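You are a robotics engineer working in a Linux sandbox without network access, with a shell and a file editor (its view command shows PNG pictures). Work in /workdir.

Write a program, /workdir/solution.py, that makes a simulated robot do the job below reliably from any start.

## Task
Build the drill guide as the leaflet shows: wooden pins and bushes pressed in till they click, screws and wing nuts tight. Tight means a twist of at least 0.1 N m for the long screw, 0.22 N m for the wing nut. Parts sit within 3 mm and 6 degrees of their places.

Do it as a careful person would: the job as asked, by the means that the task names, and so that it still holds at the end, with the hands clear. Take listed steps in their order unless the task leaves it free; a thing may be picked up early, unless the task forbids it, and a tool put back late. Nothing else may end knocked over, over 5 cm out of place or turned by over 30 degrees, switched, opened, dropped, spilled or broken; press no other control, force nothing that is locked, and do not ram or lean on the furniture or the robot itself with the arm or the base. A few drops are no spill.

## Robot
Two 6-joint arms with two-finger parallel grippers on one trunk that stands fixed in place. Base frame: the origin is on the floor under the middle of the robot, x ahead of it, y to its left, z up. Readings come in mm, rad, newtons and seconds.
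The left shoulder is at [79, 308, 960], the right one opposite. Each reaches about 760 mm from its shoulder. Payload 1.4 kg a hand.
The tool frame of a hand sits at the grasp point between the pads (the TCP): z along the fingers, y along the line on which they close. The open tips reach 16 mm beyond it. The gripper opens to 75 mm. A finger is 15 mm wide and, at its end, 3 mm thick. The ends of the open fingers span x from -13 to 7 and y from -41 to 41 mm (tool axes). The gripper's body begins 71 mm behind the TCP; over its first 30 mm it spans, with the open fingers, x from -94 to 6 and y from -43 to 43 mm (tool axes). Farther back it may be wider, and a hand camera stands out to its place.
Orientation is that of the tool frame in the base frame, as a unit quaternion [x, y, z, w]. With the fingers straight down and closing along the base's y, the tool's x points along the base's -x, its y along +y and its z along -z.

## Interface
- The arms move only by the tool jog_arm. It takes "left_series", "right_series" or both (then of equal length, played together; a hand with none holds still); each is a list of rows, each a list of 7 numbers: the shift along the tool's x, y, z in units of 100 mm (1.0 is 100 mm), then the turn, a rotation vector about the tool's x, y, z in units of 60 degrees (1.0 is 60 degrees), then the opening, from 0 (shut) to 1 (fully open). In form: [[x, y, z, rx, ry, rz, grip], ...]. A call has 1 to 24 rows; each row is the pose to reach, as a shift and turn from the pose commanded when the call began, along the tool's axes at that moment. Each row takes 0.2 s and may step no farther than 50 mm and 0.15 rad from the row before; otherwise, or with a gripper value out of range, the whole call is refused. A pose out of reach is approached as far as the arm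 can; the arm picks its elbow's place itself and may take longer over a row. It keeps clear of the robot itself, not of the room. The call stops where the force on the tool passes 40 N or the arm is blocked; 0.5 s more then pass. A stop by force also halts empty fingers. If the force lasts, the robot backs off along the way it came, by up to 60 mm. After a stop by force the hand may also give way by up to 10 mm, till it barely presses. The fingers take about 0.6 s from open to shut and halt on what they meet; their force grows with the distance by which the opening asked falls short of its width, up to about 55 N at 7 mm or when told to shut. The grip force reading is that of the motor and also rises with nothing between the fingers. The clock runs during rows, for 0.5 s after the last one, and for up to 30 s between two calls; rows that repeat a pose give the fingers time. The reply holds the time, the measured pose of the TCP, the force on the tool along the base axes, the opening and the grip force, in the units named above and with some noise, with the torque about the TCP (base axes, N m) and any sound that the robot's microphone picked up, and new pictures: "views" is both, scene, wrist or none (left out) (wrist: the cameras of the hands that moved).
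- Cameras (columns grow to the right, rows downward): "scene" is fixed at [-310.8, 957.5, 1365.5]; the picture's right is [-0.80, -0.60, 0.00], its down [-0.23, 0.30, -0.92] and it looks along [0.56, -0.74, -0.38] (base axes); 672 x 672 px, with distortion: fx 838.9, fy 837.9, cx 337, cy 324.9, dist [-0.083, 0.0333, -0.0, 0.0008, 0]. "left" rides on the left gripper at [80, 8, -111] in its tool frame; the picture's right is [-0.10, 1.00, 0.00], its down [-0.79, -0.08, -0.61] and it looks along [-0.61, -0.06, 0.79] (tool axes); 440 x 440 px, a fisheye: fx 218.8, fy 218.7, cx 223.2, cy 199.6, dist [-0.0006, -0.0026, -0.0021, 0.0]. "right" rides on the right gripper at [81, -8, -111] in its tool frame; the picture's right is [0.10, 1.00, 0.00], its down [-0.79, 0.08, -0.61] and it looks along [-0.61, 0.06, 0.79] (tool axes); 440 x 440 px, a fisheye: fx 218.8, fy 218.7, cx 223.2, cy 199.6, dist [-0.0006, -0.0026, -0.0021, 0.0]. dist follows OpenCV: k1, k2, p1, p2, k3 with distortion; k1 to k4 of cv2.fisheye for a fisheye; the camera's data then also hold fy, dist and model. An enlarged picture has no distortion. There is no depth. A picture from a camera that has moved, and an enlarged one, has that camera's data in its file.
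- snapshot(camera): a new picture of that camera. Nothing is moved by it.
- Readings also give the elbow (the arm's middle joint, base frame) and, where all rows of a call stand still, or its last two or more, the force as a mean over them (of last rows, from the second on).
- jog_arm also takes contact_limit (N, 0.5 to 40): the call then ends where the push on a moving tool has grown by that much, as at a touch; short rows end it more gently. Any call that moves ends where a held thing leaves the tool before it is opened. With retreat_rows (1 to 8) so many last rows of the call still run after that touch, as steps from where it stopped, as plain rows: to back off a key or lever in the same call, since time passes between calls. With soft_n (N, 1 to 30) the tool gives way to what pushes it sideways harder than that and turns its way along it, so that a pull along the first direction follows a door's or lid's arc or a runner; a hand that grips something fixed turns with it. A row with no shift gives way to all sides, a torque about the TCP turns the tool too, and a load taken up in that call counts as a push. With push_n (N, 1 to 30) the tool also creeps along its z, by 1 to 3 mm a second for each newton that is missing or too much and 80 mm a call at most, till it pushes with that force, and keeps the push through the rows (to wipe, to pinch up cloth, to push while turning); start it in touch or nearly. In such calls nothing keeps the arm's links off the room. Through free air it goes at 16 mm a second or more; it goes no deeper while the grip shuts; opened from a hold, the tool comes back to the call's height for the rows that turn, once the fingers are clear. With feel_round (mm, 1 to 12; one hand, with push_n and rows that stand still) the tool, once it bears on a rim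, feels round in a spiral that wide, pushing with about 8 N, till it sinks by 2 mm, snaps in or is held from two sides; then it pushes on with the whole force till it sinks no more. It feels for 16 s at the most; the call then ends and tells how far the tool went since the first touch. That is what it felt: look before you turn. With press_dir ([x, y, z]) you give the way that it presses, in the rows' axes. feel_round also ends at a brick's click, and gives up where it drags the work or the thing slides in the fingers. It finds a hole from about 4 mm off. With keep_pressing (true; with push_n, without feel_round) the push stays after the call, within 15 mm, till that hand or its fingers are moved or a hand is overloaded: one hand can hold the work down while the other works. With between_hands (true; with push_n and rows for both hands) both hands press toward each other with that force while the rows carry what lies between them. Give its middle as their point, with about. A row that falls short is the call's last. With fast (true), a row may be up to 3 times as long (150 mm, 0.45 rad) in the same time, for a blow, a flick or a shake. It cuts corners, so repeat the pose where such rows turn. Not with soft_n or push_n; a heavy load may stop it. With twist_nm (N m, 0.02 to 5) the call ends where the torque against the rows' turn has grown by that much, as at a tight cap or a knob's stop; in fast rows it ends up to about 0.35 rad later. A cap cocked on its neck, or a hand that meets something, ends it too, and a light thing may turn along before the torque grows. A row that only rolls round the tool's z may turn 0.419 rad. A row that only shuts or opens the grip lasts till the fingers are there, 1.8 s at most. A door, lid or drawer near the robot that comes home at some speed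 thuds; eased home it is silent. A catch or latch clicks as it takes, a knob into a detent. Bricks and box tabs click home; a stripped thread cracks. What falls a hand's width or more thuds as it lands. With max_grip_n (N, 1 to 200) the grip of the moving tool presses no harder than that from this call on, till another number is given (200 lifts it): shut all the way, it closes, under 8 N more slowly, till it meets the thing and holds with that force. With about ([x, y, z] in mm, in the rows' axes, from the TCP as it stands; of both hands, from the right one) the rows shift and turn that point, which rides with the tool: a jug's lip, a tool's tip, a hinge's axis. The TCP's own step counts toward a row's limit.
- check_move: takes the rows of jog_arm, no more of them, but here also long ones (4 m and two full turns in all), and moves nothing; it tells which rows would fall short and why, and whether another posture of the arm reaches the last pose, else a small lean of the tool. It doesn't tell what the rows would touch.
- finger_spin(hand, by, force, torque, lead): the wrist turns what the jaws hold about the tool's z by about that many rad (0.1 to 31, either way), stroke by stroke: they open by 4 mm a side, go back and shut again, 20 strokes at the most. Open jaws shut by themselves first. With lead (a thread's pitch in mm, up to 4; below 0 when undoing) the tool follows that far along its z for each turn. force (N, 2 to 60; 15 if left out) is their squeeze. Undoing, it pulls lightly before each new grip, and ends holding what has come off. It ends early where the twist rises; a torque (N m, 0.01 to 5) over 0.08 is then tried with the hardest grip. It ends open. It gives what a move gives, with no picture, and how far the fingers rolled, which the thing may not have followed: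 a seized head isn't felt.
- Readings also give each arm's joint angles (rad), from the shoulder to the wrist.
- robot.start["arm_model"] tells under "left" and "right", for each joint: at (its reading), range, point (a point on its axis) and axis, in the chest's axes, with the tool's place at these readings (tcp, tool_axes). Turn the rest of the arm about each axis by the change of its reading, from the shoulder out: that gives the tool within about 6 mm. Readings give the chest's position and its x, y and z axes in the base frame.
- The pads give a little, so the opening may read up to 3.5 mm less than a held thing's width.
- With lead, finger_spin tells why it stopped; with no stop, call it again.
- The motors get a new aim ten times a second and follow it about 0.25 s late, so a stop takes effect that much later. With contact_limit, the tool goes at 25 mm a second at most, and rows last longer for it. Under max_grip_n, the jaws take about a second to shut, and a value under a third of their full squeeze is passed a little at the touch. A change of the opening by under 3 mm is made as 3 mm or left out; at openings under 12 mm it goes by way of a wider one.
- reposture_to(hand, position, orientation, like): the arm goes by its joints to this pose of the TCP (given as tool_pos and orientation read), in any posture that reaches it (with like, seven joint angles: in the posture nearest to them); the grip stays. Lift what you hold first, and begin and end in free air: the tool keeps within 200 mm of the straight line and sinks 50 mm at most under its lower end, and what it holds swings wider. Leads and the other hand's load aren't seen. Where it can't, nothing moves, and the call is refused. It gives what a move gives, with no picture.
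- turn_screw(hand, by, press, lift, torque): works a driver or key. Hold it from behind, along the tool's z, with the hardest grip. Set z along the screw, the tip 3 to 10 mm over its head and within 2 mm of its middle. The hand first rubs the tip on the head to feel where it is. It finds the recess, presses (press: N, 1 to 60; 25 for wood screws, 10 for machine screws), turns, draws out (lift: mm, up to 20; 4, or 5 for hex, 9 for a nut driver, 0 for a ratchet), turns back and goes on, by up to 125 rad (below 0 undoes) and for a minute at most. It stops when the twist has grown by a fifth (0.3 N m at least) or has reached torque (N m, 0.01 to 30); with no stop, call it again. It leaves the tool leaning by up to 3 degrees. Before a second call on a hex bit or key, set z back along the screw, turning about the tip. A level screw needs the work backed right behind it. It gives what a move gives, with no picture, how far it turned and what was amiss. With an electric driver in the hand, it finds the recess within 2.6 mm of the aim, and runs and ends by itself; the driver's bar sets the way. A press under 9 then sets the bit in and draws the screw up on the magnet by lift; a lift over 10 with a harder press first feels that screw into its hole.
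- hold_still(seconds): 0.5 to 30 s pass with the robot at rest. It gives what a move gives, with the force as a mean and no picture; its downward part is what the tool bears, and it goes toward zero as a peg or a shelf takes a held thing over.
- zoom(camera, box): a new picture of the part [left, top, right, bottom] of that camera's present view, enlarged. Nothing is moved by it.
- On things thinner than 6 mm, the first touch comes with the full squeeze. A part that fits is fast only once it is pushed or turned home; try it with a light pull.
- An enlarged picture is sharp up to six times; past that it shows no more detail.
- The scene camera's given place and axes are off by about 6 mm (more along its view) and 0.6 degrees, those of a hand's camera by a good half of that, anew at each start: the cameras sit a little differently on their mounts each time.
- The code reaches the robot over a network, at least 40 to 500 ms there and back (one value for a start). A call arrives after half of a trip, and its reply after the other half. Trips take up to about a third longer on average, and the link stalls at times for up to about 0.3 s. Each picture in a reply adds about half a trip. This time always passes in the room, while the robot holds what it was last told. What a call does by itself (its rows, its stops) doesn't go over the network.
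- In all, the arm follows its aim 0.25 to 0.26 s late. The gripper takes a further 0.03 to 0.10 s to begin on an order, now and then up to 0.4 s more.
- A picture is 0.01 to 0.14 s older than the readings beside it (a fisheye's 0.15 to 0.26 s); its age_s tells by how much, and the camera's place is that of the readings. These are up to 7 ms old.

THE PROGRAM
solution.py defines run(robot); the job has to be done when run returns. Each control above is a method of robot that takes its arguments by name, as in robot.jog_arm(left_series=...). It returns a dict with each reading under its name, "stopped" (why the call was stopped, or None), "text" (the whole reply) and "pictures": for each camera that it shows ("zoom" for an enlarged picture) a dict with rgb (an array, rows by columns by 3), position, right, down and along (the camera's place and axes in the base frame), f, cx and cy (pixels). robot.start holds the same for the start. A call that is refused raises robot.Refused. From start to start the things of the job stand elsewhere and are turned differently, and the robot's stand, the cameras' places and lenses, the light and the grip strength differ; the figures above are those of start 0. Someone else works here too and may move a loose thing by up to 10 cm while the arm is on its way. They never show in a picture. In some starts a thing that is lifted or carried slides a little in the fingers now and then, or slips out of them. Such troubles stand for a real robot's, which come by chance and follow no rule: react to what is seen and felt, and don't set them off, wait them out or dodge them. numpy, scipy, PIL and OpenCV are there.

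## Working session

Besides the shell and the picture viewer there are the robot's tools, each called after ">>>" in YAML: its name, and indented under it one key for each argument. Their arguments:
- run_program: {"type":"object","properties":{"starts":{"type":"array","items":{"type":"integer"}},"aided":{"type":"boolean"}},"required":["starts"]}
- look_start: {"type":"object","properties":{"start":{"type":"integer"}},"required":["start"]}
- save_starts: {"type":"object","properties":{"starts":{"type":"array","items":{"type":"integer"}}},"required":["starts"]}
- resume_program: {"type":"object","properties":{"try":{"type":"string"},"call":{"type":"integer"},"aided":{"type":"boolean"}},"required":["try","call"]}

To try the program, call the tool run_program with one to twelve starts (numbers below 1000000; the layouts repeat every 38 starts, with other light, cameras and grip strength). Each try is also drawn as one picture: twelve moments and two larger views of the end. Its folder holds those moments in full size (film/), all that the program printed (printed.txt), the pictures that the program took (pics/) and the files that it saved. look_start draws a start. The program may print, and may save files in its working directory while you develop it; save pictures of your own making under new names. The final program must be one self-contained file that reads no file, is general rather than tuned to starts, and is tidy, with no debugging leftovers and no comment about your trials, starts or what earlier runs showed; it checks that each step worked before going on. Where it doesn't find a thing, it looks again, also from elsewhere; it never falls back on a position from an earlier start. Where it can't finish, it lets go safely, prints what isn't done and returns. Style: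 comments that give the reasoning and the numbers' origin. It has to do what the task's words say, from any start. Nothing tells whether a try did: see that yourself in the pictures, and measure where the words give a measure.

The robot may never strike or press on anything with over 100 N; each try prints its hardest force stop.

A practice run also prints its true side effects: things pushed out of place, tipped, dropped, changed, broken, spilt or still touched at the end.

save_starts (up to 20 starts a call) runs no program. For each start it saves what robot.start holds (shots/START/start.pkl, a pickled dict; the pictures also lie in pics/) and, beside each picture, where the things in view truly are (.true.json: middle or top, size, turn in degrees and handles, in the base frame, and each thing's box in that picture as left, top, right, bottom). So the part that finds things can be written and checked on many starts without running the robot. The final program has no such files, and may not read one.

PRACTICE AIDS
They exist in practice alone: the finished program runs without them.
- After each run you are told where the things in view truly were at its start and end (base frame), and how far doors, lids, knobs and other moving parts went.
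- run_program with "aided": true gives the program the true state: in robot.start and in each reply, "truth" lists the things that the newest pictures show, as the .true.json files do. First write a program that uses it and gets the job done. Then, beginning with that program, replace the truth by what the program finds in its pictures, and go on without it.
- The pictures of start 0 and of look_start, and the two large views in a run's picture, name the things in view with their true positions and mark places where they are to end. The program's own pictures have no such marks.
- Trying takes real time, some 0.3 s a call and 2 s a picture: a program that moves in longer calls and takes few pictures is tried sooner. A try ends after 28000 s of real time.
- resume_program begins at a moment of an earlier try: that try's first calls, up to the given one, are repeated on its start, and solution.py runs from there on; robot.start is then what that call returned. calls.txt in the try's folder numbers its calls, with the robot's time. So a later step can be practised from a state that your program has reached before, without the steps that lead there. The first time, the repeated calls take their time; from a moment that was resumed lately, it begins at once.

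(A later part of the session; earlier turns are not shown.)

View /tmp/m.png

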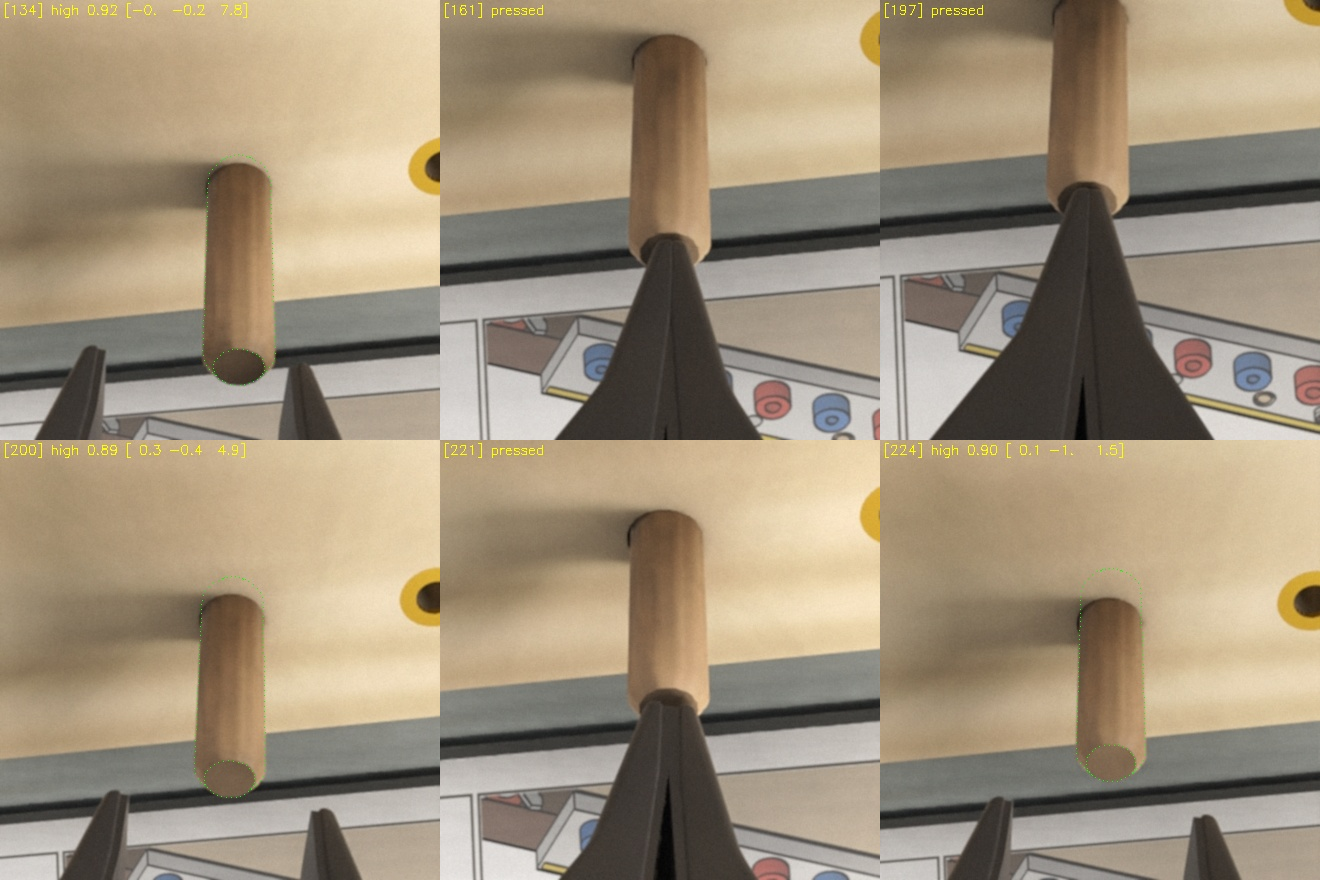

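```bash
cd /workdir && ls && wc -l src/* dev/*.py && cat src/10_geometry.py src/20_bench.py
```

```text
build.py
dev
montage.py
pics
runs
shots
solution.py
src
start0
   185 src/10_geometry.py
    70 src/20_bench.py
   245 src/30_arm.py
   178 src/40_views.py
   156 src/45_fit.py
   153 src/50_cell.py
   191 src/55_survey.py
   149 src/60_parts.py
   141 src/65_grasps.py
   115 src/70_handling.py
   186 src/75_seating.py
    59 dev/cal1.py
    31 dev/cal2.py
    23 dev/dbg.py
    39 dev/ex.py
     7 dev/hy1.py
    28 dev/kin.py
    25 dev/kin0.py
    26 dev/kin1.py
    43 dev/lib0.py
  1767 dev/main.py
    54 dev/meas1.py
    17 dev/ortho1.py
    23 dev/rec.py
    21 dev/st1.py
    22 dev/st2.py
     7 dev/t1.py
    10 dev/t2.py
    29 dev/t3.py
     8 dev/t4.py
    11 dev/t5.py
     7 dev/t6.py
    13 dev/t7.py
    11 dev/t8.py
    31 dev/t_cal.py
    12 dev/t_nut.py
  4093 total
"""Builds the drill guide of the leaflet with two soft arms and their hand cameras."""
import copy
import itertools

import cv2
import numpy as np
from scipy.ndimage import binary_fill_holes, map_coordinates, median_filter
from scipy.optimize import least_squares
from scipy.spatial import ConvexHull
from scipy.spatial.transform import Rotation

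# ======================================================================================
# Poses: 4 x 4 matrices in mm
# ======================================================================================

X, Y, Z = np.eye(3)


class Trouble(Exception):
    """A step did not work out; the text says what was seen or felt."""


class Lost(Trouble):
    """A part is not where it was last seen."""


def note(*what):  # DEV
    pass  # DEV


def unit(v):
    return v / np.maximum(np.linalg.norm(v, axis=-1, keepdims=True), 1e-12)


def turn(vector):
    return cv2.Rodrigues(np.array(vector, float))[0]


def turn_vector(axes):
    return Rotation.from_matrix(axes[:3, :3]).as_rotvec()


def pose(position=(0, 0, 0), axes=np.eye(3)):
    T = np.eye(4)
    T[:3, :3], T[:3, 3] = axes, position
    return T


def flat_pose(x, y, z, yaw=0.0):
    return pose((x, y, z), turn(Z * yaw))


def inverse(T):
    return pose(-T[:3, :3].T @ T[:3, 3], T[:3, :3].T)


def place(T, points):
    return np.asarray(points, float) @ T[:3, :3].T + T[:3, 3]


def shifted(T, shift):
    return pose(T[:3, 3] + shift, T[:3, :3])


def swung(T, centre, vector):
    """T turned by a rotation vector about a point."""
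    R = turn(vector)
    return pose(centre + R @ (T[:3, 3] - centre), R @ T[:3, :3])


def blend(A, B, share):
    rotation = turn(turn_vector(A[:3, :3].T @ B[:3, :3]) * share)
    return pose(A[:3, 3] + share * (B[:3, 3] - A[:3, 3]), A[:3, :3] @ rotation)


def gap(A, B):
    """Distance in mm and angle in rad between two poses."""
    cosine = (np.trace(A[:3, :3].T @ B[:3, :3]) - 1) / 2
    return np.linalg.norm(A[:3, 3] - B[:3, 3]), np.arccos(np.clip(cosine, -1, 1))


def heading(v):
    return np.arctan2(v[1], v[0])


def hand_axes(yaw, lean):
    """Tool axes with the fingers down, leant away from the camera, then turned (degrees)."""
    return turn(Z * np.radians(yaw)) @ turn(-Y * np.radians(lean)) @ np.diag([-1.0, 1.0, -1.0])


# ======================================================================================
# Solids: unions of convex pieces, with the edges that a camera would see
# ======================================================================================

def circle(radius, z, x=0.0, y=0.0, count=32):
    a = np.arange(count) * 2 * np.pi / count
    return np.c_[x + radius * np.cos(a), y + radius * np.sin(a), np.full(count, float(z))]


def lathe(*profile, x=0.0, y=0.0):
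    """Corners of a turned piece, from (diameter, height) pairs."""
    return np.vstack([circle(diameter / 2, z, x, y) for diameter, z in profile])


def block(xs, ys, zs):
    return np.array(list(itertools.product(xs, ys, zs)), float)


def faces_of(corners):
    return np.unique(ConvexHull(corners).equations.round(6), axis=0)


def skin(corners, spacing):
    """Points spread over the surface of a convex piece."""
    points = []
    for a, b, c in corners[ConvexHull(corners).simplices]:
        count = int(np.ceil(max(np.linalg.norm([b - a, c - a, c - b], axis=1)) / (spacing / 2)))
        points += [a + (b - a) * i / count + (c - a) * j / count
                   for i in range(count + 1) for j in range(count + 1 - i)]
    points = np.vstack([corners, points])
    return np.vstack([corners, points[np.unique((points / spacing).round(), axis=0, return_index=True)[1]]])


def screened(points, eye, pieces, slack=0.15):
    """Which points a convex piece (given by its faces) hides from the eye."""
    hidden = np.zeros(len(points), bool)
    for faces in pieces:
        start = points @ faces[:, :3].T + faces[:, 3] + slack
        rate = (eye - points) @ faces[:, :3].T
        crossing = -start / np.where(abs(rate) < 1e-9, 1e-9, rate)
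        enter = np.where(rate < 0, crossing, 0).max(1, initial=0)
        leave = np.where(rate >= 0, crossing, 1).min(1, initial=1)
        hidden |= enter < leave
    return hidden


class Solid:
    """A shape. Holes are drawn on it as rings (x, y, z, diameter, +1 on top or -1 below)."""

    def __init__(self, pieces, rings=(), spacing=1.2):
        self.parts, self.corners = pieces, np.vstack(pieces)
        self.skin = np.vstack([skin(piece, 4 * spacing) for piece in pieces])
        self.pieces = [faces_of(piece) for piece in pieces]
        self.low, self.high = self.corners.min(0), self.corners.max(0)
        self.middle = (self.low + self.high) / 2
        self.radius = np.linalg.norm(self.corners - self.middle, axis=1).max()
        edges = []
        for piece in pieces:
            hull = ConvexHull(piece)
            for i, k in itertools.product(range(len(hull.simplices)), range(3)):
                j = hull.neighbors[i, k]
                first, second = hull.equations[[i, j], :3]
                if i < j and first @ second < 0.9999:
                    a, b = piece[np.delete(hull.simplices[i], k)]
                    edges.append((a, b, first, second, first @ second < 0.8))
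        for x, y, z, diameter, side in rings:
            rim = circle(diameter / 2, z, x, y, 20)
            edges += [(a, b, Z * side, Z * side, True) for a, b in zip(rim, np.roll(rim, 1, 0))]
        rows = []
        for a, b, first, second, sharp in edges:
            count = int(np.ceil(np.linalg.norm(b - a) / spacing))
            rows += [np.r_[a + (b - a) * (i + 0.5) / count, unit(b - a), first, second, sharp]
                     for i in range(count)]
        self.samples = np.array(rows)

    @staticmethod
    def joined(members):
        """Several (solid, pose) pairs as one shape to look for."""
        whole = copy.copy(SOLIDS["washer"])
        whole.pieces = [faces @ inverse(T) for solid, T in members for faces in solid.pieces]
        whole.samples = np.vstack([np.c_[place(T, solid.samples[:, :3]),
                                         (solid.samples[:, 3:12].reshape(-1, 3, 3) @ T[:3, :3].T).reshape(-1, 9),
                                         solid.samples[:, 12]] for solid, T in members])
        return whole

    def edges(self, eye):
        """Points and directions on the outline and on the sharp edges that face the eye."""
        point, along, first, second = np.split(self.samples[:, :12], 4, axis=1)
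        facing = [((eye - point) * normal).sum(1) > 0 for normal in (first, second)]
        seen = (facing[0] ^ facing[1]) | (facing[0] & (self.samples[:, 12] > 0))
        point, along = point[seen], along[seen]
        seen = ~screened(point, eye, self.pieces) if len(self.pieces) > 1 else slice(None)
        return point[seen], along[seen]


# ======================================================================================
# The bench and its parts, measured from pictures
# ======================================================================================
# All places are in the bench's frame, which is tied to the wooden racks that are fixed on
# the mat: x away from the robot, y to its left, z up from the floor. Where each arm stands
# in this frame is part of its calibration.

MAT = 742.0
TABLE = 730.0
MAT_X, MAT_Y = (320.0, 860.0), (-562.0, 338.0)

# Holes as (x, y, z, diameter), in the frame of what they are drilled in.
RACK_HOLES = np.array([(405, 168 + 40 * i, 756, 13) for i in range(4)]
                      + [(460, 188 + 40 * i, 756, 13) for i in range(3)]
                      + [(525, 162, 758, 6), (525, 204, 758, 6)], float)
BOARD_HOLES = np.array([(40, y, 21, d) for y, d in ((-80, 6), (-48, 10), (48, 10), (80, 6))], float)
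PLATE_HOLES = np.array([(-13, 32 * i, 12, 12.2) for i in range(-3, 4)]
                       + [(10, y, 12, d) for y, d in ((-80, 6.8), (-48, 10.6), (48, 10.6), (80, 6.8))]
                       + [(11, 0, 12, 8.6)], float)
FENCE_HOLES = np.array([(0, y, 20, d) for y, d in ((-80, 6.6), (-48, 10.6), (48, 10.6), (80, 6.6))], float)


def rings(holes):
    return [(*hole, 1) for hole in holes]


# Each part has its origin in the middle of its lowest face, and z pointing up as built in.
WING = ((6, 1), (11, 2.6), (19, 12.3), (19, 18), (12.8, 19), (6.4, 10))  # (radius, height)
BUSH = [lathe((8.2, 0), (9.3, 0.8), (9.3, 2.3)), lathe((12, 2.3), (12, 10)), lathe((18, 10), (18, 21))]
SOLIDS = {
    "board": Solid([block((-65, 65), (-180, 180), (3, 21))]
                   + [lathe((8, 21), (8, 49.2), (6.4, 50), y=y) for y in (-156, 156)], rings(BOARD_HOLES), 2.5),
    "fence": Solid([block((-15, 15), (-180, 180), (0, 20))], rings(FENCE_HOLES), 2.5),
    "plate": Solid([block((-25, 25), (-114, 114), (0, 12))], rings(PLATE_HOLES), 2.5),
    "pin": Solid([lathe((7, 0), (10, 2.5), (10, 41.5), (7, 44))]),
    "screw": Solid([lathe((4.4, 0), (6, 0.8), (6, 38)), lathe((11, 38), (11, 41), (9, 42))]),
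    "blue bush": Solid(BUSH, [(0, 0, 21, 5.7, 1), (0, 0, 0, 5.7, -1)]),
    "red bush": Solid(BUSH, [(0, 0, 21, 7.7, 1), (0, 0, 0, 7.7, -1)]),
    "stop block": Solid([block((-24.5, 24.5), (-18, 18), (0, 20))], [(0, 0, 20, 9.8, 1), (0, 0, 0, 9.8, -1)]),
    "washer": Solid([lathe((24, 0), (24, 2))], [(0, 0, 2, 8.4, 1)]),
    "wing nut": Solid([lathe((15, 0), (15, 10))]
                      + [np.array([(x, side * r, z) for r, z in WING for x in (-2, 2)]) for side in (-1, 1)],
                      [(0, 0, 10, 8, 1), (0, 0, 0, 8, -1)]),
    "index pin": Solid([lathe((6.4, 0), (8, 0.8), (8, 10)), lathe((12, 10), (12, 24)),
                        lathe((20, 24), (20, 37), (12, 41))]),
}

WEIGHTS = {"fence": 1.5, "plate": 3.0}  # N; the other parts are too light to make the arm sag

PIN_PLACES = [(525, 246, MAT), (525, 288, MAT)]
WASHER_PLACES = [(475, -362, 752), (475, -422, 752)]
SUPPORTS = [block((312, 1000), (-570, 1200), (690, TABLE)), block(MAT_X, MAT_Y, (TABLE, MAT))]
RACKS = [block((391, 419), (148, 308), (MAT, 756)), block((446, 474), (168, 288), (MAT, 756)),
         block((511, 539), (100, 308), (MAT, 758))]
FURNITURE = RACKS + [
    *[lathe((14, MAT), (14, z), x=x, y=y) for x, y, z in WASHER_PLACES],  # the washers' pegs
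    *[lathe((7, z), (7, z + 8), x=x, y=y) for x, y, z in WASHER_PLACES],
    block((625, 685), (118, 318), (MAT, 802)),  # the tool stand and its two drivers
    lathe((36, 802), (36, 895), x=655, y=178),
    block((628, 682), (232, 284), (802, 935)),
    np.vstack([block((665, 900), (-325, 100), (MAT,)), block((770, 900), (-325, 100), (1030,))]),  # the leaflet
    block((560, 657), (343, 454), (TABLE, 752)),  # the tray and the other kit behind it
    block((680, 900), (330, 480), (TABLE, 900)),
    block((-200, 1000), (-800, -595), (0, 1500)),  # the wall
]
RACK_SHAPES = Solid(RACKS, spacing=10)
BENCH = Solid(RACKS + [block(MAT_X, MAT_Y, (TABLE, MAT))] + [lathe((24, z), (24, z + 2), x=x, y=y) for x, y, z in WASHER_PLACES],
              rings(RACK_HOLES), 4)
```

```bash
cd /workdir && cat src/30_arm.py
```

```text
# ======================================================================================
# The arms
# ======================================================================================

# Joint ranges and link lengths are those of robot.start["arm_model"], written for the six
# joints that move: base yaw, shoulder, elbow, wrist pitch, wrist yaw, roll.
JOINT_LOW = np.array([-2.5, -1.536, -1.536, -1.536, -1.536, -2.059])
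JOINT_HIGH = np.array([2.5, 2.059, 1.483, 1.536, 1.536, 2.059])
JOINT_AXES = np.array([Z, Y, Y, Y, Z, X])
LINKS = np.array([(20, 0, 0), (0, 0, 264), (245, 0, 60), (74, 0, 0), (0, 0, 0), (166.3, 0, -44)], float)
TOOL_AXES = np.array([[0, 0, 1.0], [0, 1, 0], [-1, 0, 0]])
STIFFNESS = np.array([72, 72, 72, 9, 8, 10.0])  # N m per rad, from pressing on the mat
LINK_MASSES = np.array([0, 1.4, 1.0, 0.45, 0.4, 0.7])  # kg, rough: they only shape the sag


def chain(q):
    """The frame of each link at its joint, and last the tool's pose, from the arm's foot."""
    frames, R, p = [], np.eye(3), np.zeros(3)
    for angle, axis, link in zip(q, JOINT_AXES, LINKS):
        R = R @ turn(axis * angle)
        frames.append(pose(p, R))
        p = p + R @ link
    return frames + [pose(p, R @ TOOL_AXES)]


def joints_for(T):
    """Joint angles for a tool pose (or a stack of them), elbow up. Out of reach, the arm is stretched."""
    wrist = T[..., :3, 3] - 166.3 * T[..., :3, 2] - 44 * T[..., :3, 0]
    yaw = np.arctan2(wrist[..., 1], wrist[..., 0])
    cos, sin = np.cos(yaw)[..., None], np.sin(yaw)[..., None]
    outward, sideways = cos * T[..., 0, :3] + sin * T[..., 1, :3], cos * T[..., 1, :3] - sin * T[..., 0, :3]
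    side, roll = np.arcsin(np.clip(sideways[..., 2], -1, 1)), np.arctan2(sideways[..., 0], sideways[..., 1])
    pitch = np.arctan2(-T[..., 2, 2], outward[..., 2])
    out, up = np.hypot(wrist[..., 0], wrist[..., 1]) - 20 - 74 * np.cos(pitch), wrist[..., 2] + 74 * np.sin(pitch)
    upper, fore = 264, np.hypot(245, 60)
    bend = np.arccos(np.clip((out ** 2 + up ** 2 - upper ** 2 - fore ** 2) / (2 * upper * fore), -1, 1))
    shoulder = np.arctan2(out, up) - np.arctan2(fore * np.sin(bend), upper + fore * np.cos(bend))
    elbow = bend - np.arctan2(245, 60)
    return np.stack([yaw, shoulder, elbow, pitch - shoulder - elbow, side, roll], -1)


def weight_torques(q):
    """What the arm's own weight puts on each joint, N m."""
    frames = chain(q)
    origins = np.array([frame[:3, 3] for frame in frames]) / 1000
    weights = np.outer(LINK_MASSES, -9.81 * Z)
    moments = np.cross((origins[:-1] + origins[1:]) / 2, weights)
    about_joints = np.cumsum(moments[::-1], 0)[::-1] - np.cross(origins[:-1], np.cumsum(weights[::-1], 0)[::-1])
    return np.array([frame[:3, :3] @ axis @ m for frame, axis, m in zip(frames, JOINT_AXES, about_joints)])


def levers(q):
    """How far (m) the fingertips move for one rad of each joint."""
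    frames = chain(q)
    tip = place(frames[-1], 12 * Z)
    return np.array([np.cross(frame[:3, :3] @ axis, tip - frame[:3, 3]) for frame, axis in zip(frames, JOINT_AXES)]) / 1000


USUAL_TORQUES = weight_torques([0, 0.7, -0.2, 0.9, 0, 0])  # at work over the mat


def finger_pieces(opening):
    """The two fingers as convex pieces in the tool's frame: wedges with a blunt tip."""
    sections = [(16, -6, 3), (-11, -32, 7.5), (-49, -68, 22), (-71, -94, 28)]  # z, back edge, thickness
    return [np.vstack([block((back, 6.5), side * (opening / 2 + np.array([0, thick])), (z,))
                       for z, back, thick in pair])
            for side in (-1, 1) for pair in zip(sections, sections[1:])]


HAND_PIECES = [block((-94, 8), (-45, 45), (-101, -71)), block((-74, -14), (-30, 30), (-205, -101))]
CAMERA_PIECES = [block((66, 104), (-24, 24), (-140, -103)), block((-14, 66), (-14, 14), (-128, -114))]

# An arm's errors: its foot's place (3), joint zeros (6), sag per N m (6), and the camera's
# seat (3 + 3). The spreads follow the figures given for the robot.
ERROR_SPREAD = np.r_[150, 150, 8, [0.045] * 6, 1e-5, 0.002, 0.004, 0.01, 0.01, 1e-5, [3.5] * 3, [0.007] * 3]


class Arm:
    """One arm. Its methods take and give true poses in the bench's frame."""

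    def __init__(self, robot, name, latest):
        self.robot, self.name, self.latest = robot, name, latest
        self.side = 1 if name == "left" else -1
        self.foot = np.array([60.0, 300.0 * self.side, 960.0])
        self.errors = np.zeros(len(ERROR_SPREAD))
        self.lens = {key: value for key, value in robot.start["pictures"][name].items() if key != "rgb"}
        self.mount = inverse(self.read_pose()) @ shifted(camera_pose(self.lens), -self.foot)
        self.opening, self.aim = 75.0, self.read_pose()
        self.held, self.hold = None, None  # what the fingers hold, and its pose in the tool's frame

    # ---- between readings and truth

    def read(self, what):
        return self.latest[f"{self.name}_{what}"]

    def read_pose(self):
        axes = Rotation.from_quat(self.read("orientation")).as_matrix()
        return pose(np.array(self.read("tool_pos")) - self.foot, axes)

    def base(self):
        return self.foot + self.errors[:3]

    def flange(self, q, torques, errors):
        return shifted(chain(q + errors[3:9] + errors[9:15] * torques)[-1], self.foot + errors[:3])

    def seat(self, errors):
        return pose(errors[15:18], turn(errors[18:21]))

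    def true_pose(self, reading):
        q = joints_for(reading)
        return self.flange(q, weight_torques(q), self.errors)

    def joints(self, T):
        """The joint readings at which the tool truly is at T."""
        q = joints_for(shifted(T, -self.base())) - self.errors[3:9]
        return q - self.errors[9:15] * weight_torques(q)

    def pose(self):
        return self.true_pose(self.read_pose())

    def eye(self):
        """The camera's true pose in the tool's frame."""
        return self.mount @ self.seat(self.errors)

    def width(self):
        return self.read("gripper_width")

    def slack(self, T):
        """How far (rad) the joints stay from their limits and from a straight elbow at T."""
        q = joints_for(pose(-self.base()) @ T)
        read = q - self.errors[3:9] - self.errors[9:15] * USUAL_TORQUES
        straight = np.minimum(q[..., 2], read[..., 2]) + np.arctan2(245, 60) - 0.25
        return np.minimum(np.minimum(read - JOINT_LOW, JOINT_HIGH - read).min(-1), straight)

    def off_body(self, T):
        """The room (mm) that is left at T before the robot refuses to come nearer to itself.

        check_move shows that it keeps the camera's middle 40 mm, and the fingers, counted
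        as wide open, 20 mm from the shelf on which the arms stand and from their feet.
        """
        points = place(self.aim_for(T), np.vstack([self.mount[:3, 3], *finger_pieces(75)]))
        shelf = np.hypot(np.maximum(points[:, 0] - 90, 0), np.maximum(points[:, 2] + 130, 0))
        room = np.minimum(shelf, np.hypot(points[:, 0], points[:, 1]) - 50)
        return min(room[0] - 40, room[1:].min() - 20)

    # ---- moving

    def call(self, control, **arguments):
        reply = getattr(self.robot, control)(**arguments)
        self.latest.update(reply)
        return reply

    def jog(self, rows, **options):
        return self.call("jog_arm", **{f"{self.name}_series": rows}, **options)

    def send(self, aims, **options):
        """Runs through aims, given as the poses that would be read. Returns why it stopped early, if it did."""
        path = [self.aim]
        for aim in aims:
            distance, angle = gap(path[-1], aim)
            count = int(np.ceil(max(distance / 48, angle / 0.146, 1)))
            path += [blend(path[-1], aim, i / count) for i in range(1, count)] + [aim]
        for first in range(1, len(path), 24):
            steps = inverse(self.aim) @ path[first:first + 24]
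            reply = self.jog([[*(T[:3, 3] / 100).tolist(), *(turn_vector(T) / np.radians(60)).tolist(),
                               self.opening / 75] for T in steps], **options)
            if reply["stopped"] or "out of reach" in reply["text"]:
                self.anchor()
                return reply["stopped"] or "a pose was out of reach"
            self.aim = path[first + len(steps) - 1]
        return None

    def anchor(self):
        """Makes the present pose the commanded one, where that is no longer known."""
        self.call("reposture_to", hand=self.name, position=self.read("tool_pos"),
                  orientation=self.read("orientation"), like=self.read("joint angles"))
        self.aim = self.read_pose()

    def aim_for(self, T, push=0.0):
        """What to aim at for the tool to be at T and to push down there (N)."""
        q = self.joints(T)
        return chain(q - levers(q) @ Z * push / STIFFNESS)[-1]

    def line(self, goal, step=20.0, swing=0.12):
        start = self.pose()
        distance, angle = gap(start, goal)
        count = int(np.ceil(max(distance / step, angle / swing, 1)))
        return [blend(start, goal, (i + 1) / count) for i in range(count)]

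    def follow(self, poses, wait=2, **options):
        """Runs through poses, bearing what is held. The rows of waiting let the arm come to rest."""
        weight = WEIGHTS.get(self.held.kind, 0) if self.held else 0
        aims = [self.aim_for(T, -weight) for T in poses]
        return self.send(aims + aims[-1:] * wait, **options)

    def nudge(self, shift=(0, 0, 0), push=0.0, rows=1, wait=2):
        """Moves the aim on by a shift (mm) and by more downward push (N).

        Sideways shifts go mostly to the soft wrist joints: the friction of shoulder and elbow
        would swallow them, and in touch they then change the downward push least.
        """
        arms = levers(joints_for(self.read_pose()))
        yields = arms / STIFFNESS[:, None]
        force = np.linalg.solve(arms.T @ yields, np.multiply(shift, (1, 1, 0)) / 1000) - push * Z
        goal = chain(joints_for(shifted(self.aim, Z * shift[2])) + yields @ force)[-1]
        return self.send([blend(self.aim, goal, min((i + 1) / rows, 1)) for i in range(rows + wait)])

    def trim(self, goal, across=0.6, up=1.5, tries=5):
        """Takes out the few mm by which friction and sag leave the tool off a pose."""
        for _ in range(tries):
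            miss = goal[:3, 3] - self.pose()[:3, 3]
            off = np.array([np.hypot(*miss[:2]) > across] * 2 + [abs(miss[2]) > up])
            if not off.any() or self.nudge(np.clip(miss * off * 0.9, -6, 6)):
                break

    def relax(self):
        """Takes the aim back to where the tool is, so that the arm does not spring when it lets go."""
        self.send([blend(self.aim, self.read_pose(), min(i / 2, 1)) for i in (1, 2, 3)])

    def bearing(self):
        """The upward force on the tool. It is good to about 1 N; the sideways ones are not."""
        return self.read("contact_force")[2]

    def grip(self, opening, **options):
        """Moves the fingers alone and returns the opening that they reach."""
        self.opening = float(np.clip(opening, 0, 75))
        self.jog([[0.0] * 6 + [self.opening / 75]] * 3, **options)
        return self.width()

    # ---- looking

    def snapshot(self):
        return View(self, self.robot.snapshot(camera=self.name)["pictures"][self.name])

    def close_up(self, points, margin=6.0):
        """An enlarged picture that holds the given points, with a margin in mm."""
        local = place(inverse(self.pose() @ self.eye()), np.atleast_2d(points))
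        pixels = project(self.lens, local)
        half = np.ptp(pixels, axis=0).max() / 2 + margin * self.lens["f"] / np.linalg.norm(local, axis=1).min()
        half = np.clip(half, 37, 150)  # a box of 74 px is the sixfold enlargement
        centre = np.clip((pixels.min(0) + pixels.max(0)) / 2, half, 439 - half)
        box = np.r_[centre - half, centre + half].tolist()
        return View(self, self.robot.zoom(camera=self.name, box=box)["pictures"]["zoom"])
```

```bash
cd /workdir && cat src/40_views.py src/45_fit.py
```

```text
# ======================================================================================
# Pictures
# ======================================================================================

def camera_pose(picture):
    axes = np.c_[picture["right"], picture["down"], picture["along"]]
    return pose(picture["position"], Rotation.from_matrix(axes).as_matrix())


def bent(lens, angle):
    return angle * (1 + sum(k * angle ** (2 * i + 2) for i, k in enumerate(lens["dist"])))


def centre_of(lens):
    """cx and cy count from the picture's corner, arrays from the middle of the first pixel."""
    return np.array([lens["cx"], lens["cy"]]) - 0.5


def project(lens, points):
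    """Pixels of points given in the camera's frame."""
    if lens.get("model") == "fisheye":
        off_axis = np.maximum(np.hypot(points[:, 0], points[:, 1]), 1e-9)
        scale = bent(lens, np.arctan2(off_axis, points[:, 2])) / off_axis
    else:
        scale = 1 / np.maximum(points[:, 2], 1e-3)
    return points[:, :2] * scale[:, None] * (lens["f"], lens.get("fy", lens["f"])) + centre_of(lens)


class View:
    """A picture of a hand camera, with the camera's true pose."""

    def __init__(self, arm, picture):
        self.arm, self.lens, self.rgb = arm, picture, picture["rgb"]
        self.q = joints_for(shifted(camera_pose(picture), -arm.foot) @ inverse(arm.mount))
        self.torques = weight_torques(self.q)
        self.opening, self.field = arm.width(), None
        self.hand = [faces_of(piece) for piece in finger_pieces(self.opening) + HAND_PIECES]
        self.update()

    def update(self):
        """Takes up the arm's present calibration."""
        self.tool = self.arm.flange(self.q, self.torques, self.arm.errors)
        self.pose = self.tool @ self.arm.eye()
        self.eye = self.pose[:3, 3]

    def pixels(self, points):
        return project(self.lens, place(inverse(self.pose), points))

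    def rays(self, pixels):
        lens = self.lens
        flat = (pixels - centre_of(lens)) / (lens["f"], lens.get("fy", lens["f"]))
        radius = angle = np.linalg.norm(flat, axis=1)
        if lens.get("model") == "fisheye":
            for _ in range(3):
                angle = angle + radius - bent(lens, angle)
        else:
            angle = np.arctan(radius)
        return np.c_[unit(flat) * np.sin(angle)[:, None], np.cos(angle)] @ self.pose[:3, :3].T

    def on_plane(self, pixels, z):
        rays = self.rays(pixels)
        return self.eye + rays * ((z - self.eye[2]) / np.minimum(rays[:, 2], -1e-3))[:, None]

    def scale(self, point):
        """Pixels per mm at a point."""
        return self.lens["f"] / np.linalg.norm(point - self.eye, axis=-1)

    def shows(self, points, margin=1.0, border=4):
        """Which points lie in the picture and are not behind the hand itself (mm of margin)."""
        pixels = self.pixels(points)
        seen = ((pixels > border) & (pixels < np.array(self.rgb.shape[1::-1]) - 1 - border)).all(1)
        seen &= unit(points - self.eye) @ self.pose[:3, 2] > 0.5  # the fisheye's rim is black
        if margin is not None:
            back = inverse(self.tool)
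            seen[seen] = ~screened(place(back, points[seen]), place(back, self.eye), self.hand, -margin)
        return seen


def dark_spots(view):
    """Pixels of round dark spots: peaks of the smaller curvature of the brightness."""
    brightness = np.log(view.rgb.max(2).astype(np.float32) + 15)
    best = 0
    for size in (1.2, 1.8, 2.6, 3.8, 5.5):
        smooth = cv2.GaussianBlur(brightness, (0, 0), size)
        xx, yy, xy = (cv2.Sobel(smooth, -1, dx, dy) / 4 for dx, dy in ((2, 0), (0, 2), (1, 1)))
        best = np.maximum(best, size ** 2 * ((xx + yy) / 2 - np.hypot((xx - yy) / 2, xy)))
    rows, columns = np.nonzero((best == cv2.dilate(best, np.ones((5, 5)))) & (best > 0.06))
    return np.c_[columns, rows].astype(float)


def find_pattern(view, spots, holes, z, least, yaw_limit=np.pi, stretch=0.15):
    """Looks for a pattern of holes on a level top at height z, before the camera is trusted.

    Pairs of spots are tried as pairs of holes; the best trials are then fitted with a
    homography's affine part, which takes up a few degrees of camera error. Returns the
    pattern's pose, the holes that were matched and their pixels, or None.
    """
    points = view.on_plane(spots, z)
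    keep = (np.linalg.norm(points - view.eye, axis=1) < 2.0 * (view.eye[2] - z)) & view.shows(points, 4)
    spots, found = spots[keep], points[keep, :2] @ (1, 1j)
    model = holes[:, :2] @ (1, 1j)
    trials = []
    for i, j in itertools.combinations(range(len(model)), 2):
        if 60 < abs(model[j] - model[i]) < 170:
            ratio = (found[None] - found[:, None]) / (model[j] - model[i])
            a, b = np.nonzero((abs(abs(ratio) - 1) < stretch) & (abs(np.angle(ratio)) <= yaw_limit))
            trials += list(found[a, None] + ratio[a, b, None] * (model - model[i]))
    if not trials:
        return None
    trials = np.array(trials)
    misses = np.array([abs(column[:, None] - found).min(1) for column in trials.T])
    best = None
    terms = np.c_[np.ones(len(model)), model, 0.02 * model.conj()]
    for guess in trials[np.argsort(-np.exp(-(misses / 4) ** 2).sum(0))[:12]]:
        for limit in (6, 4, 3):
            distance = abs(guess[:, None] - found)
            nearest, matched = distance.argmin(1), distance.min(1) < limit
            if matched.sum() < least:
                break
            answer = np.linalg.lstsq(np.vstack([terms[matched], [0, 0, 0.1]]),
                                     np.r_[found[nearest[matched]], 0], rcond=None)[0]
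            guess = terms @ answer
        else:
            score = np.exp(-(distance.min(1) / 3) ** 2).sum()
            if best is None or score > best[0]:
                T = flat_pose(answer[0].real, answer[0].imag, z - holes[0, 2], np.angle(answer[1]))
                best = score, T, holes[matched, :3], spots[nearest[matched]]
    return best and best[1:]


PLAN_X, PLAN_Y = np.arange(300, 680.0), np.arange(-575, 460.0)  # a plan has one cell per mm


def plan_view(view, z):
    """The picture redrawn from above on the level z, and how finely (px per mm) it shows each cell.

    Colours are logarithms relative to the mat's, which takes out exposure and colour cast.
    """
    coarse = block(PLAN_X[2::5], PLAN_Y[2::5], (z,))
    shape = len(PLAN_X) // 5, len(PLAN_Y) // 5

    def fine(values):
        return cv2.resize(values.reshape(*shape, -1).astype(np.float32), (len(PLAN_Y), len(PLAN_X)))

    colour = np.log(cv2.remap(view.rgb, fine(view.pixels(coarse)), None, cv2.INTER_CUBIC) + np.float32(8))
    detail = fine(view.scale(coarse) * unit(view.eye - coarse)[:, 2]) * (fine(view.shows(coarse, 3)) > 0.99)
    mat = (detail > 0.3) & (PLAN_X[:, None] > MAT_X[0]) & (PLAN_Y > MAT_Y[0]) & (PLAN_Y < MAT_Y[1])
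    samples = colour[mat][::7]
    if len(samples) < 500:
        return colour, 0 * detail
    # Wood and paint are all redder than the mat, which is the greenest thing in view.
    green = samples @ (-0.75, 1, -0.25)
    return colour - np.median(samples[green > np.percentile(green, 65)], 0).astype(np.float32), detail


def footprint(pieces, margin):
    """The cells of a plan that lie under convex pieces or within a margin of them."""
    mask = np.zeros((len(PLAN_X), len(PLAN_Y)), np.uint8)
    for corners in pieces:
        cells = np.rint(corners[:, 1::-1] - (PLAN_Y[0], PLAN_X[0])).astype(np.int32)
        cv2.fillConvexPoly(mask, cv2.convexHull(cells), 1)
    return cv2.distanceTransform(1 - mask, cv2.DIST_L2, 5) <= margin


def mosaic(views, z, known=()):
    """One plan from many pictures, each cell from those that show it best.

    The known pieces are left out. Returns the plan and which of its cells are seen at all.
    """
    total, weights = 0, 1e-9
    for view in views:
        colour, detail = plan_view(view, z)
        stretch = [(view.eye[2] - z) / np.clip(view.eye[2] - corners[:, 2:], 30, view.eye[2] - z) for corners in known]
        detail = detail * ~footprint([view.eye + (corners - view.eye) * s for corners, s in zip(known, stretch)], 3)
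        total, weights = total + colour * detail[..., None] ** 6, weights + detail ** 6
    return total / weights[..., None], weights > 0.3 ** 6


# ======================================================================================
# Fitting shapes to the edges in pictures
# ======================================================================================

def edge_field(view):
    """Per pixel, the 2 x 2 tensor of the squared colour gradient, in units of the grain.

    Dividing by the local brightness makes an edge as strong in the hand's shadow as in the
    light. Hue counts more than brightness, as a shadow on the grey mat has no edge in it.
    """
    if view.field is None:
        red, green, blue = view.rgb.astype(np.float32).transpose(2, 0, 1)
        grey, size = (red + green + blue) / 3, 0.7 if view.lens.get("model") == "fisheye" else 1.2
        planes = [cv2.GaussianBlur(grey, (0, 0), size)]
        planes += [1.5 * cv2.GaussianBlur(channel - green, (0, 0), 1.3 * size) for channel in (red, blue)]
        gx, gy = (np.array([cv2.Sobel(plane, -1, *order) for plane in planes]) for order in ((1, 0), (0, 1)))
        field = np.array([(gx * gx).sum(0), (gx * gy).sum(0), (gy * gy).sum(0)])
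        field /= (cv2.GaussianBlur(grey, (0, 0), 8 * size) + 25) ** 2
        view.field = field / max(np.median((field[0] + field[2])[40:180, 60:380]), 1e-4)
    return view.field


def edge_strength(view, pixels, normals):
    """How much more the colour changes across a line than along it."""
    xx, xy, yy = (map_coordinates(plane, np.moveaxis(pixels, -1, 0)[::-1], order=1) for plane in edge_field(view))
    nx, ny = normals[..., 0], normals[..., 1]
    across = np.maximum(xx * nx * nx + 2 * xy * nx * ny + yy * ny * ny, 0)
    return np.maximum(np.sqrt(across) - 0.7 * np.sqrt(np.maximum(xx + yy - across, 0)), 0)


def credit(strength):
    """0 for grain, towards 1 for a clear edge, so that one bright edge cannot outvote the rest."""
    return strength ** 2 / (strength ** 2 + 2.5 ** 2)


def visible_edges(solid, T, view, cover=(), most=260):
    """Edge points in the solid's frame, and their normals in the picture.

    cover: (solid, pose) pairs that may stand in front. None: not even the hand does.
    """
    points, along = solid.edges(place(inverse(T), view.eye))
    keep = view.shows(place(T, points), None if cover is None else 0.6)
    for other, there in cover or ():
        back = inverse(there)
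        keep &= ~screened(place(back @ T, points), place(back, view.eye), other.pieces, 0.05)
    keep = np.nonzero(keep)[0]
    keep = keep[::len(keep) // most + 1]
    tangent = unit(view.pixels(place(T, points[keep] + 0.1 * along[keep])) - view.pixels(place(T, points[keep])))
    return points[keep], tangent[:, ::-1] * (1, -1)


def freedom(shifts=(), turns=()):
    """Ways in which a pose is uncertain: shifts (mm) and turns (rad), each as long as its spread."""
    return np.array([np.r_[v, 0, 0, 0] for v in shifts] + [np.r_[0, 0, 0, v] for v in turns])


def nearest_edges(view, pixels, normals, span):
    """For each pixel, the way along its normal to the best edge within about `span`, and its worth."""
    steps = np.linspace(-1.5, 1.5, 25) * span
    profile = edge_strength(view, pixels[:, None] + steps[:, None] * normals[:, None], normals[:, None])
    before, here, after = profile[:, :-2], profile[:, 1:-1], profile[:, 2:]
    worth = credit(here) * (here >= np.maximum(before, after)) * np.exp(-0.5 * (steps[1:-1] / span) ** 2)
    pick = np.arange(len(pixels)), worth.argmax(1)
    nudge = 0.5 * (after - before)[pick] / np.maximum((2 * here - before - after)[pick], 1e-6)
    return steps[1:-1][pick[1]] + np.clip(nudge, -1, 1) * (steps[1] - steps[0]), worth[pick]


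def fit(solid, T, views, free, reach=2.0, cover=(), pivot=None):
    """Moves a solid, within `free`, till its edges lie on those of the pictures.

    reach is how far off (mm) the edges may be at first. Returns the pose and the share of
    its visible edges that the pictures bear out.
    """
    centre = place(T, solid.middle) if pivot is None else pivot
    amounts, support = np.zeros(len(free)), 0.0

    def moved(u):
        twist = u @ free
        return shifted(swung(T, centre, twist[3:]), twist[:3])

    for width in np.geomspace(reach, min(reach, 0.35), 7):
        now = moved(amounts)
        nudged = [moved(amounts + 0.01 * step) for step in np.eye(len(free))]
        slopes, offsets, weights, worths = [], [], [], []
        for view in views:
            points, normals = visible_edges(solid, now, view, cover)
            if len(points) >= 8:
                pixels, span = view.pixels(place(now, points)), max(width * view.scale(centre), 1.2)
                offset, worth = nearest_edges(view, pixels, normals, span)
                slope = [((view.pixels(place(other, points)) - pixels) * normals).sum(1) / 0.01 for other in nudged]
                slopes.append(np.array(slope).T / span)
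                offsets.append(offset / span)
                # Neighbouring samples share their errors: a picture counts as 60 of them.
                weights.append(9 * worth * min(1, 60 / len(points)))
                worths.append(worth)
        if not slopes:
            return T, 0.0
        slope, offset, weight = np.vstack(slopes), np.concatenate(offsets), np.concatenate(weights)
        change = np.zeros(len(free))
        for _ in range(4):
            trust = weight / (1 + 6 * (offset - slope @ change) ** 2)
            change = np.linalg.solve(slope.T * trust @ slope + np.eye(len(free)), slope.T * trust @ offset - amounts)
        amounts, support = amounts + change, np.concatenate(worths).mean()
    return moved(amounts), support


def edge_maps(view, blur):
    """Edge credit for eight directions of the normal, widened by `blur` pixels."""
    xx, xy, yy = edge_field(view)
    maps = []
    for angle in np.arange(8) * np.pi / 8:
        nx, ny = np.float32(np.cos(angle)), np.float32(np.sin(angle))
        across = np.maximum(xx * nx * nx + 2 * xy * nx * ny + yy * ny * ny, 0)
        strength = np.maximum(np.sqrt(across) - np.sqrt(np.maximum(xx + yy - across, 0)), 0)
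        maps.append(cv2.GaussianBlur(credit(strength), (0, 0), blur))
    return np.array(maps)


def search(solid, guesses, views, shifts, cover=(), keep=3, most=90):
    """Scores each guessed pose at each shift by the edges under it. Returns the best, one per guess."""
    step = np.sort(np.linalg.norm(shifts - shifts[0], axis=1))[1]
    maps = [edge_maps(view, max(0.6, 0.45 * step * view.scale(place(guesses[0], solid.middle)))) for view in views]
    results = []
    for T in guesses:
        scores = np.zeros(len(shifts))
        for view, field in zip(views, maps):
            points, normals = visible_edges(solid, T, view, cover, most)
            if len(points) >= 8:
                there = place(T, points)
                pixels = view.pixels(there)
                slopes = np.array([view.pixels(there + axis) - pixels for axis in np.eye(3)])
                pixels = np.rint(pixels + np.tensordot(shifts, slopes, 1)).astype(int)
                pixels = np.clip(pixels, 0, np.array(field.shape[:0:-1]) - 1)
                bins = np.rint(np.arctan2(normals[:, 1], normals[:, 0]) * 8 / np.pi).astype(int) % 8
                scores += field[bins, pixels[..., 1], pixels[..., 0]].sum(1) / max(len(points), 30)
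        results.append((scores.max() / len(views), shifted(T, shifts[scores.argmax()])))
    return [T for _, T in sorted(results, key=lambda result: -result[0])[:keep]]


def grid(reach, step, first=X, second=Y):
    steps = np.arange(-np.ceil(reach / step), np.ceil(reach / step) + 1) * step
    return np.array([a * first + b * second for a in steps for b in steps if np.hypot(a, b) <= reach + step])


def view_grid(view, point, reach, step, rise):
    """Shifts that move a point evenly over the picture, each the likeliest one that does so.

    rise: how uncertain the point's height is, for 1 mm that its place is.
    """
    ray = unit(point - view.eye)
    across = unit(np.cross(ray, view.pose[:3, 1]) * (1, 1, 0))
    upward = unit(np.cross(across, ray))
    likeliest = upward * (1, 1, rise ** 2)
    return grid(reach, step, across, likeliest / (likeliest @ upward))
```

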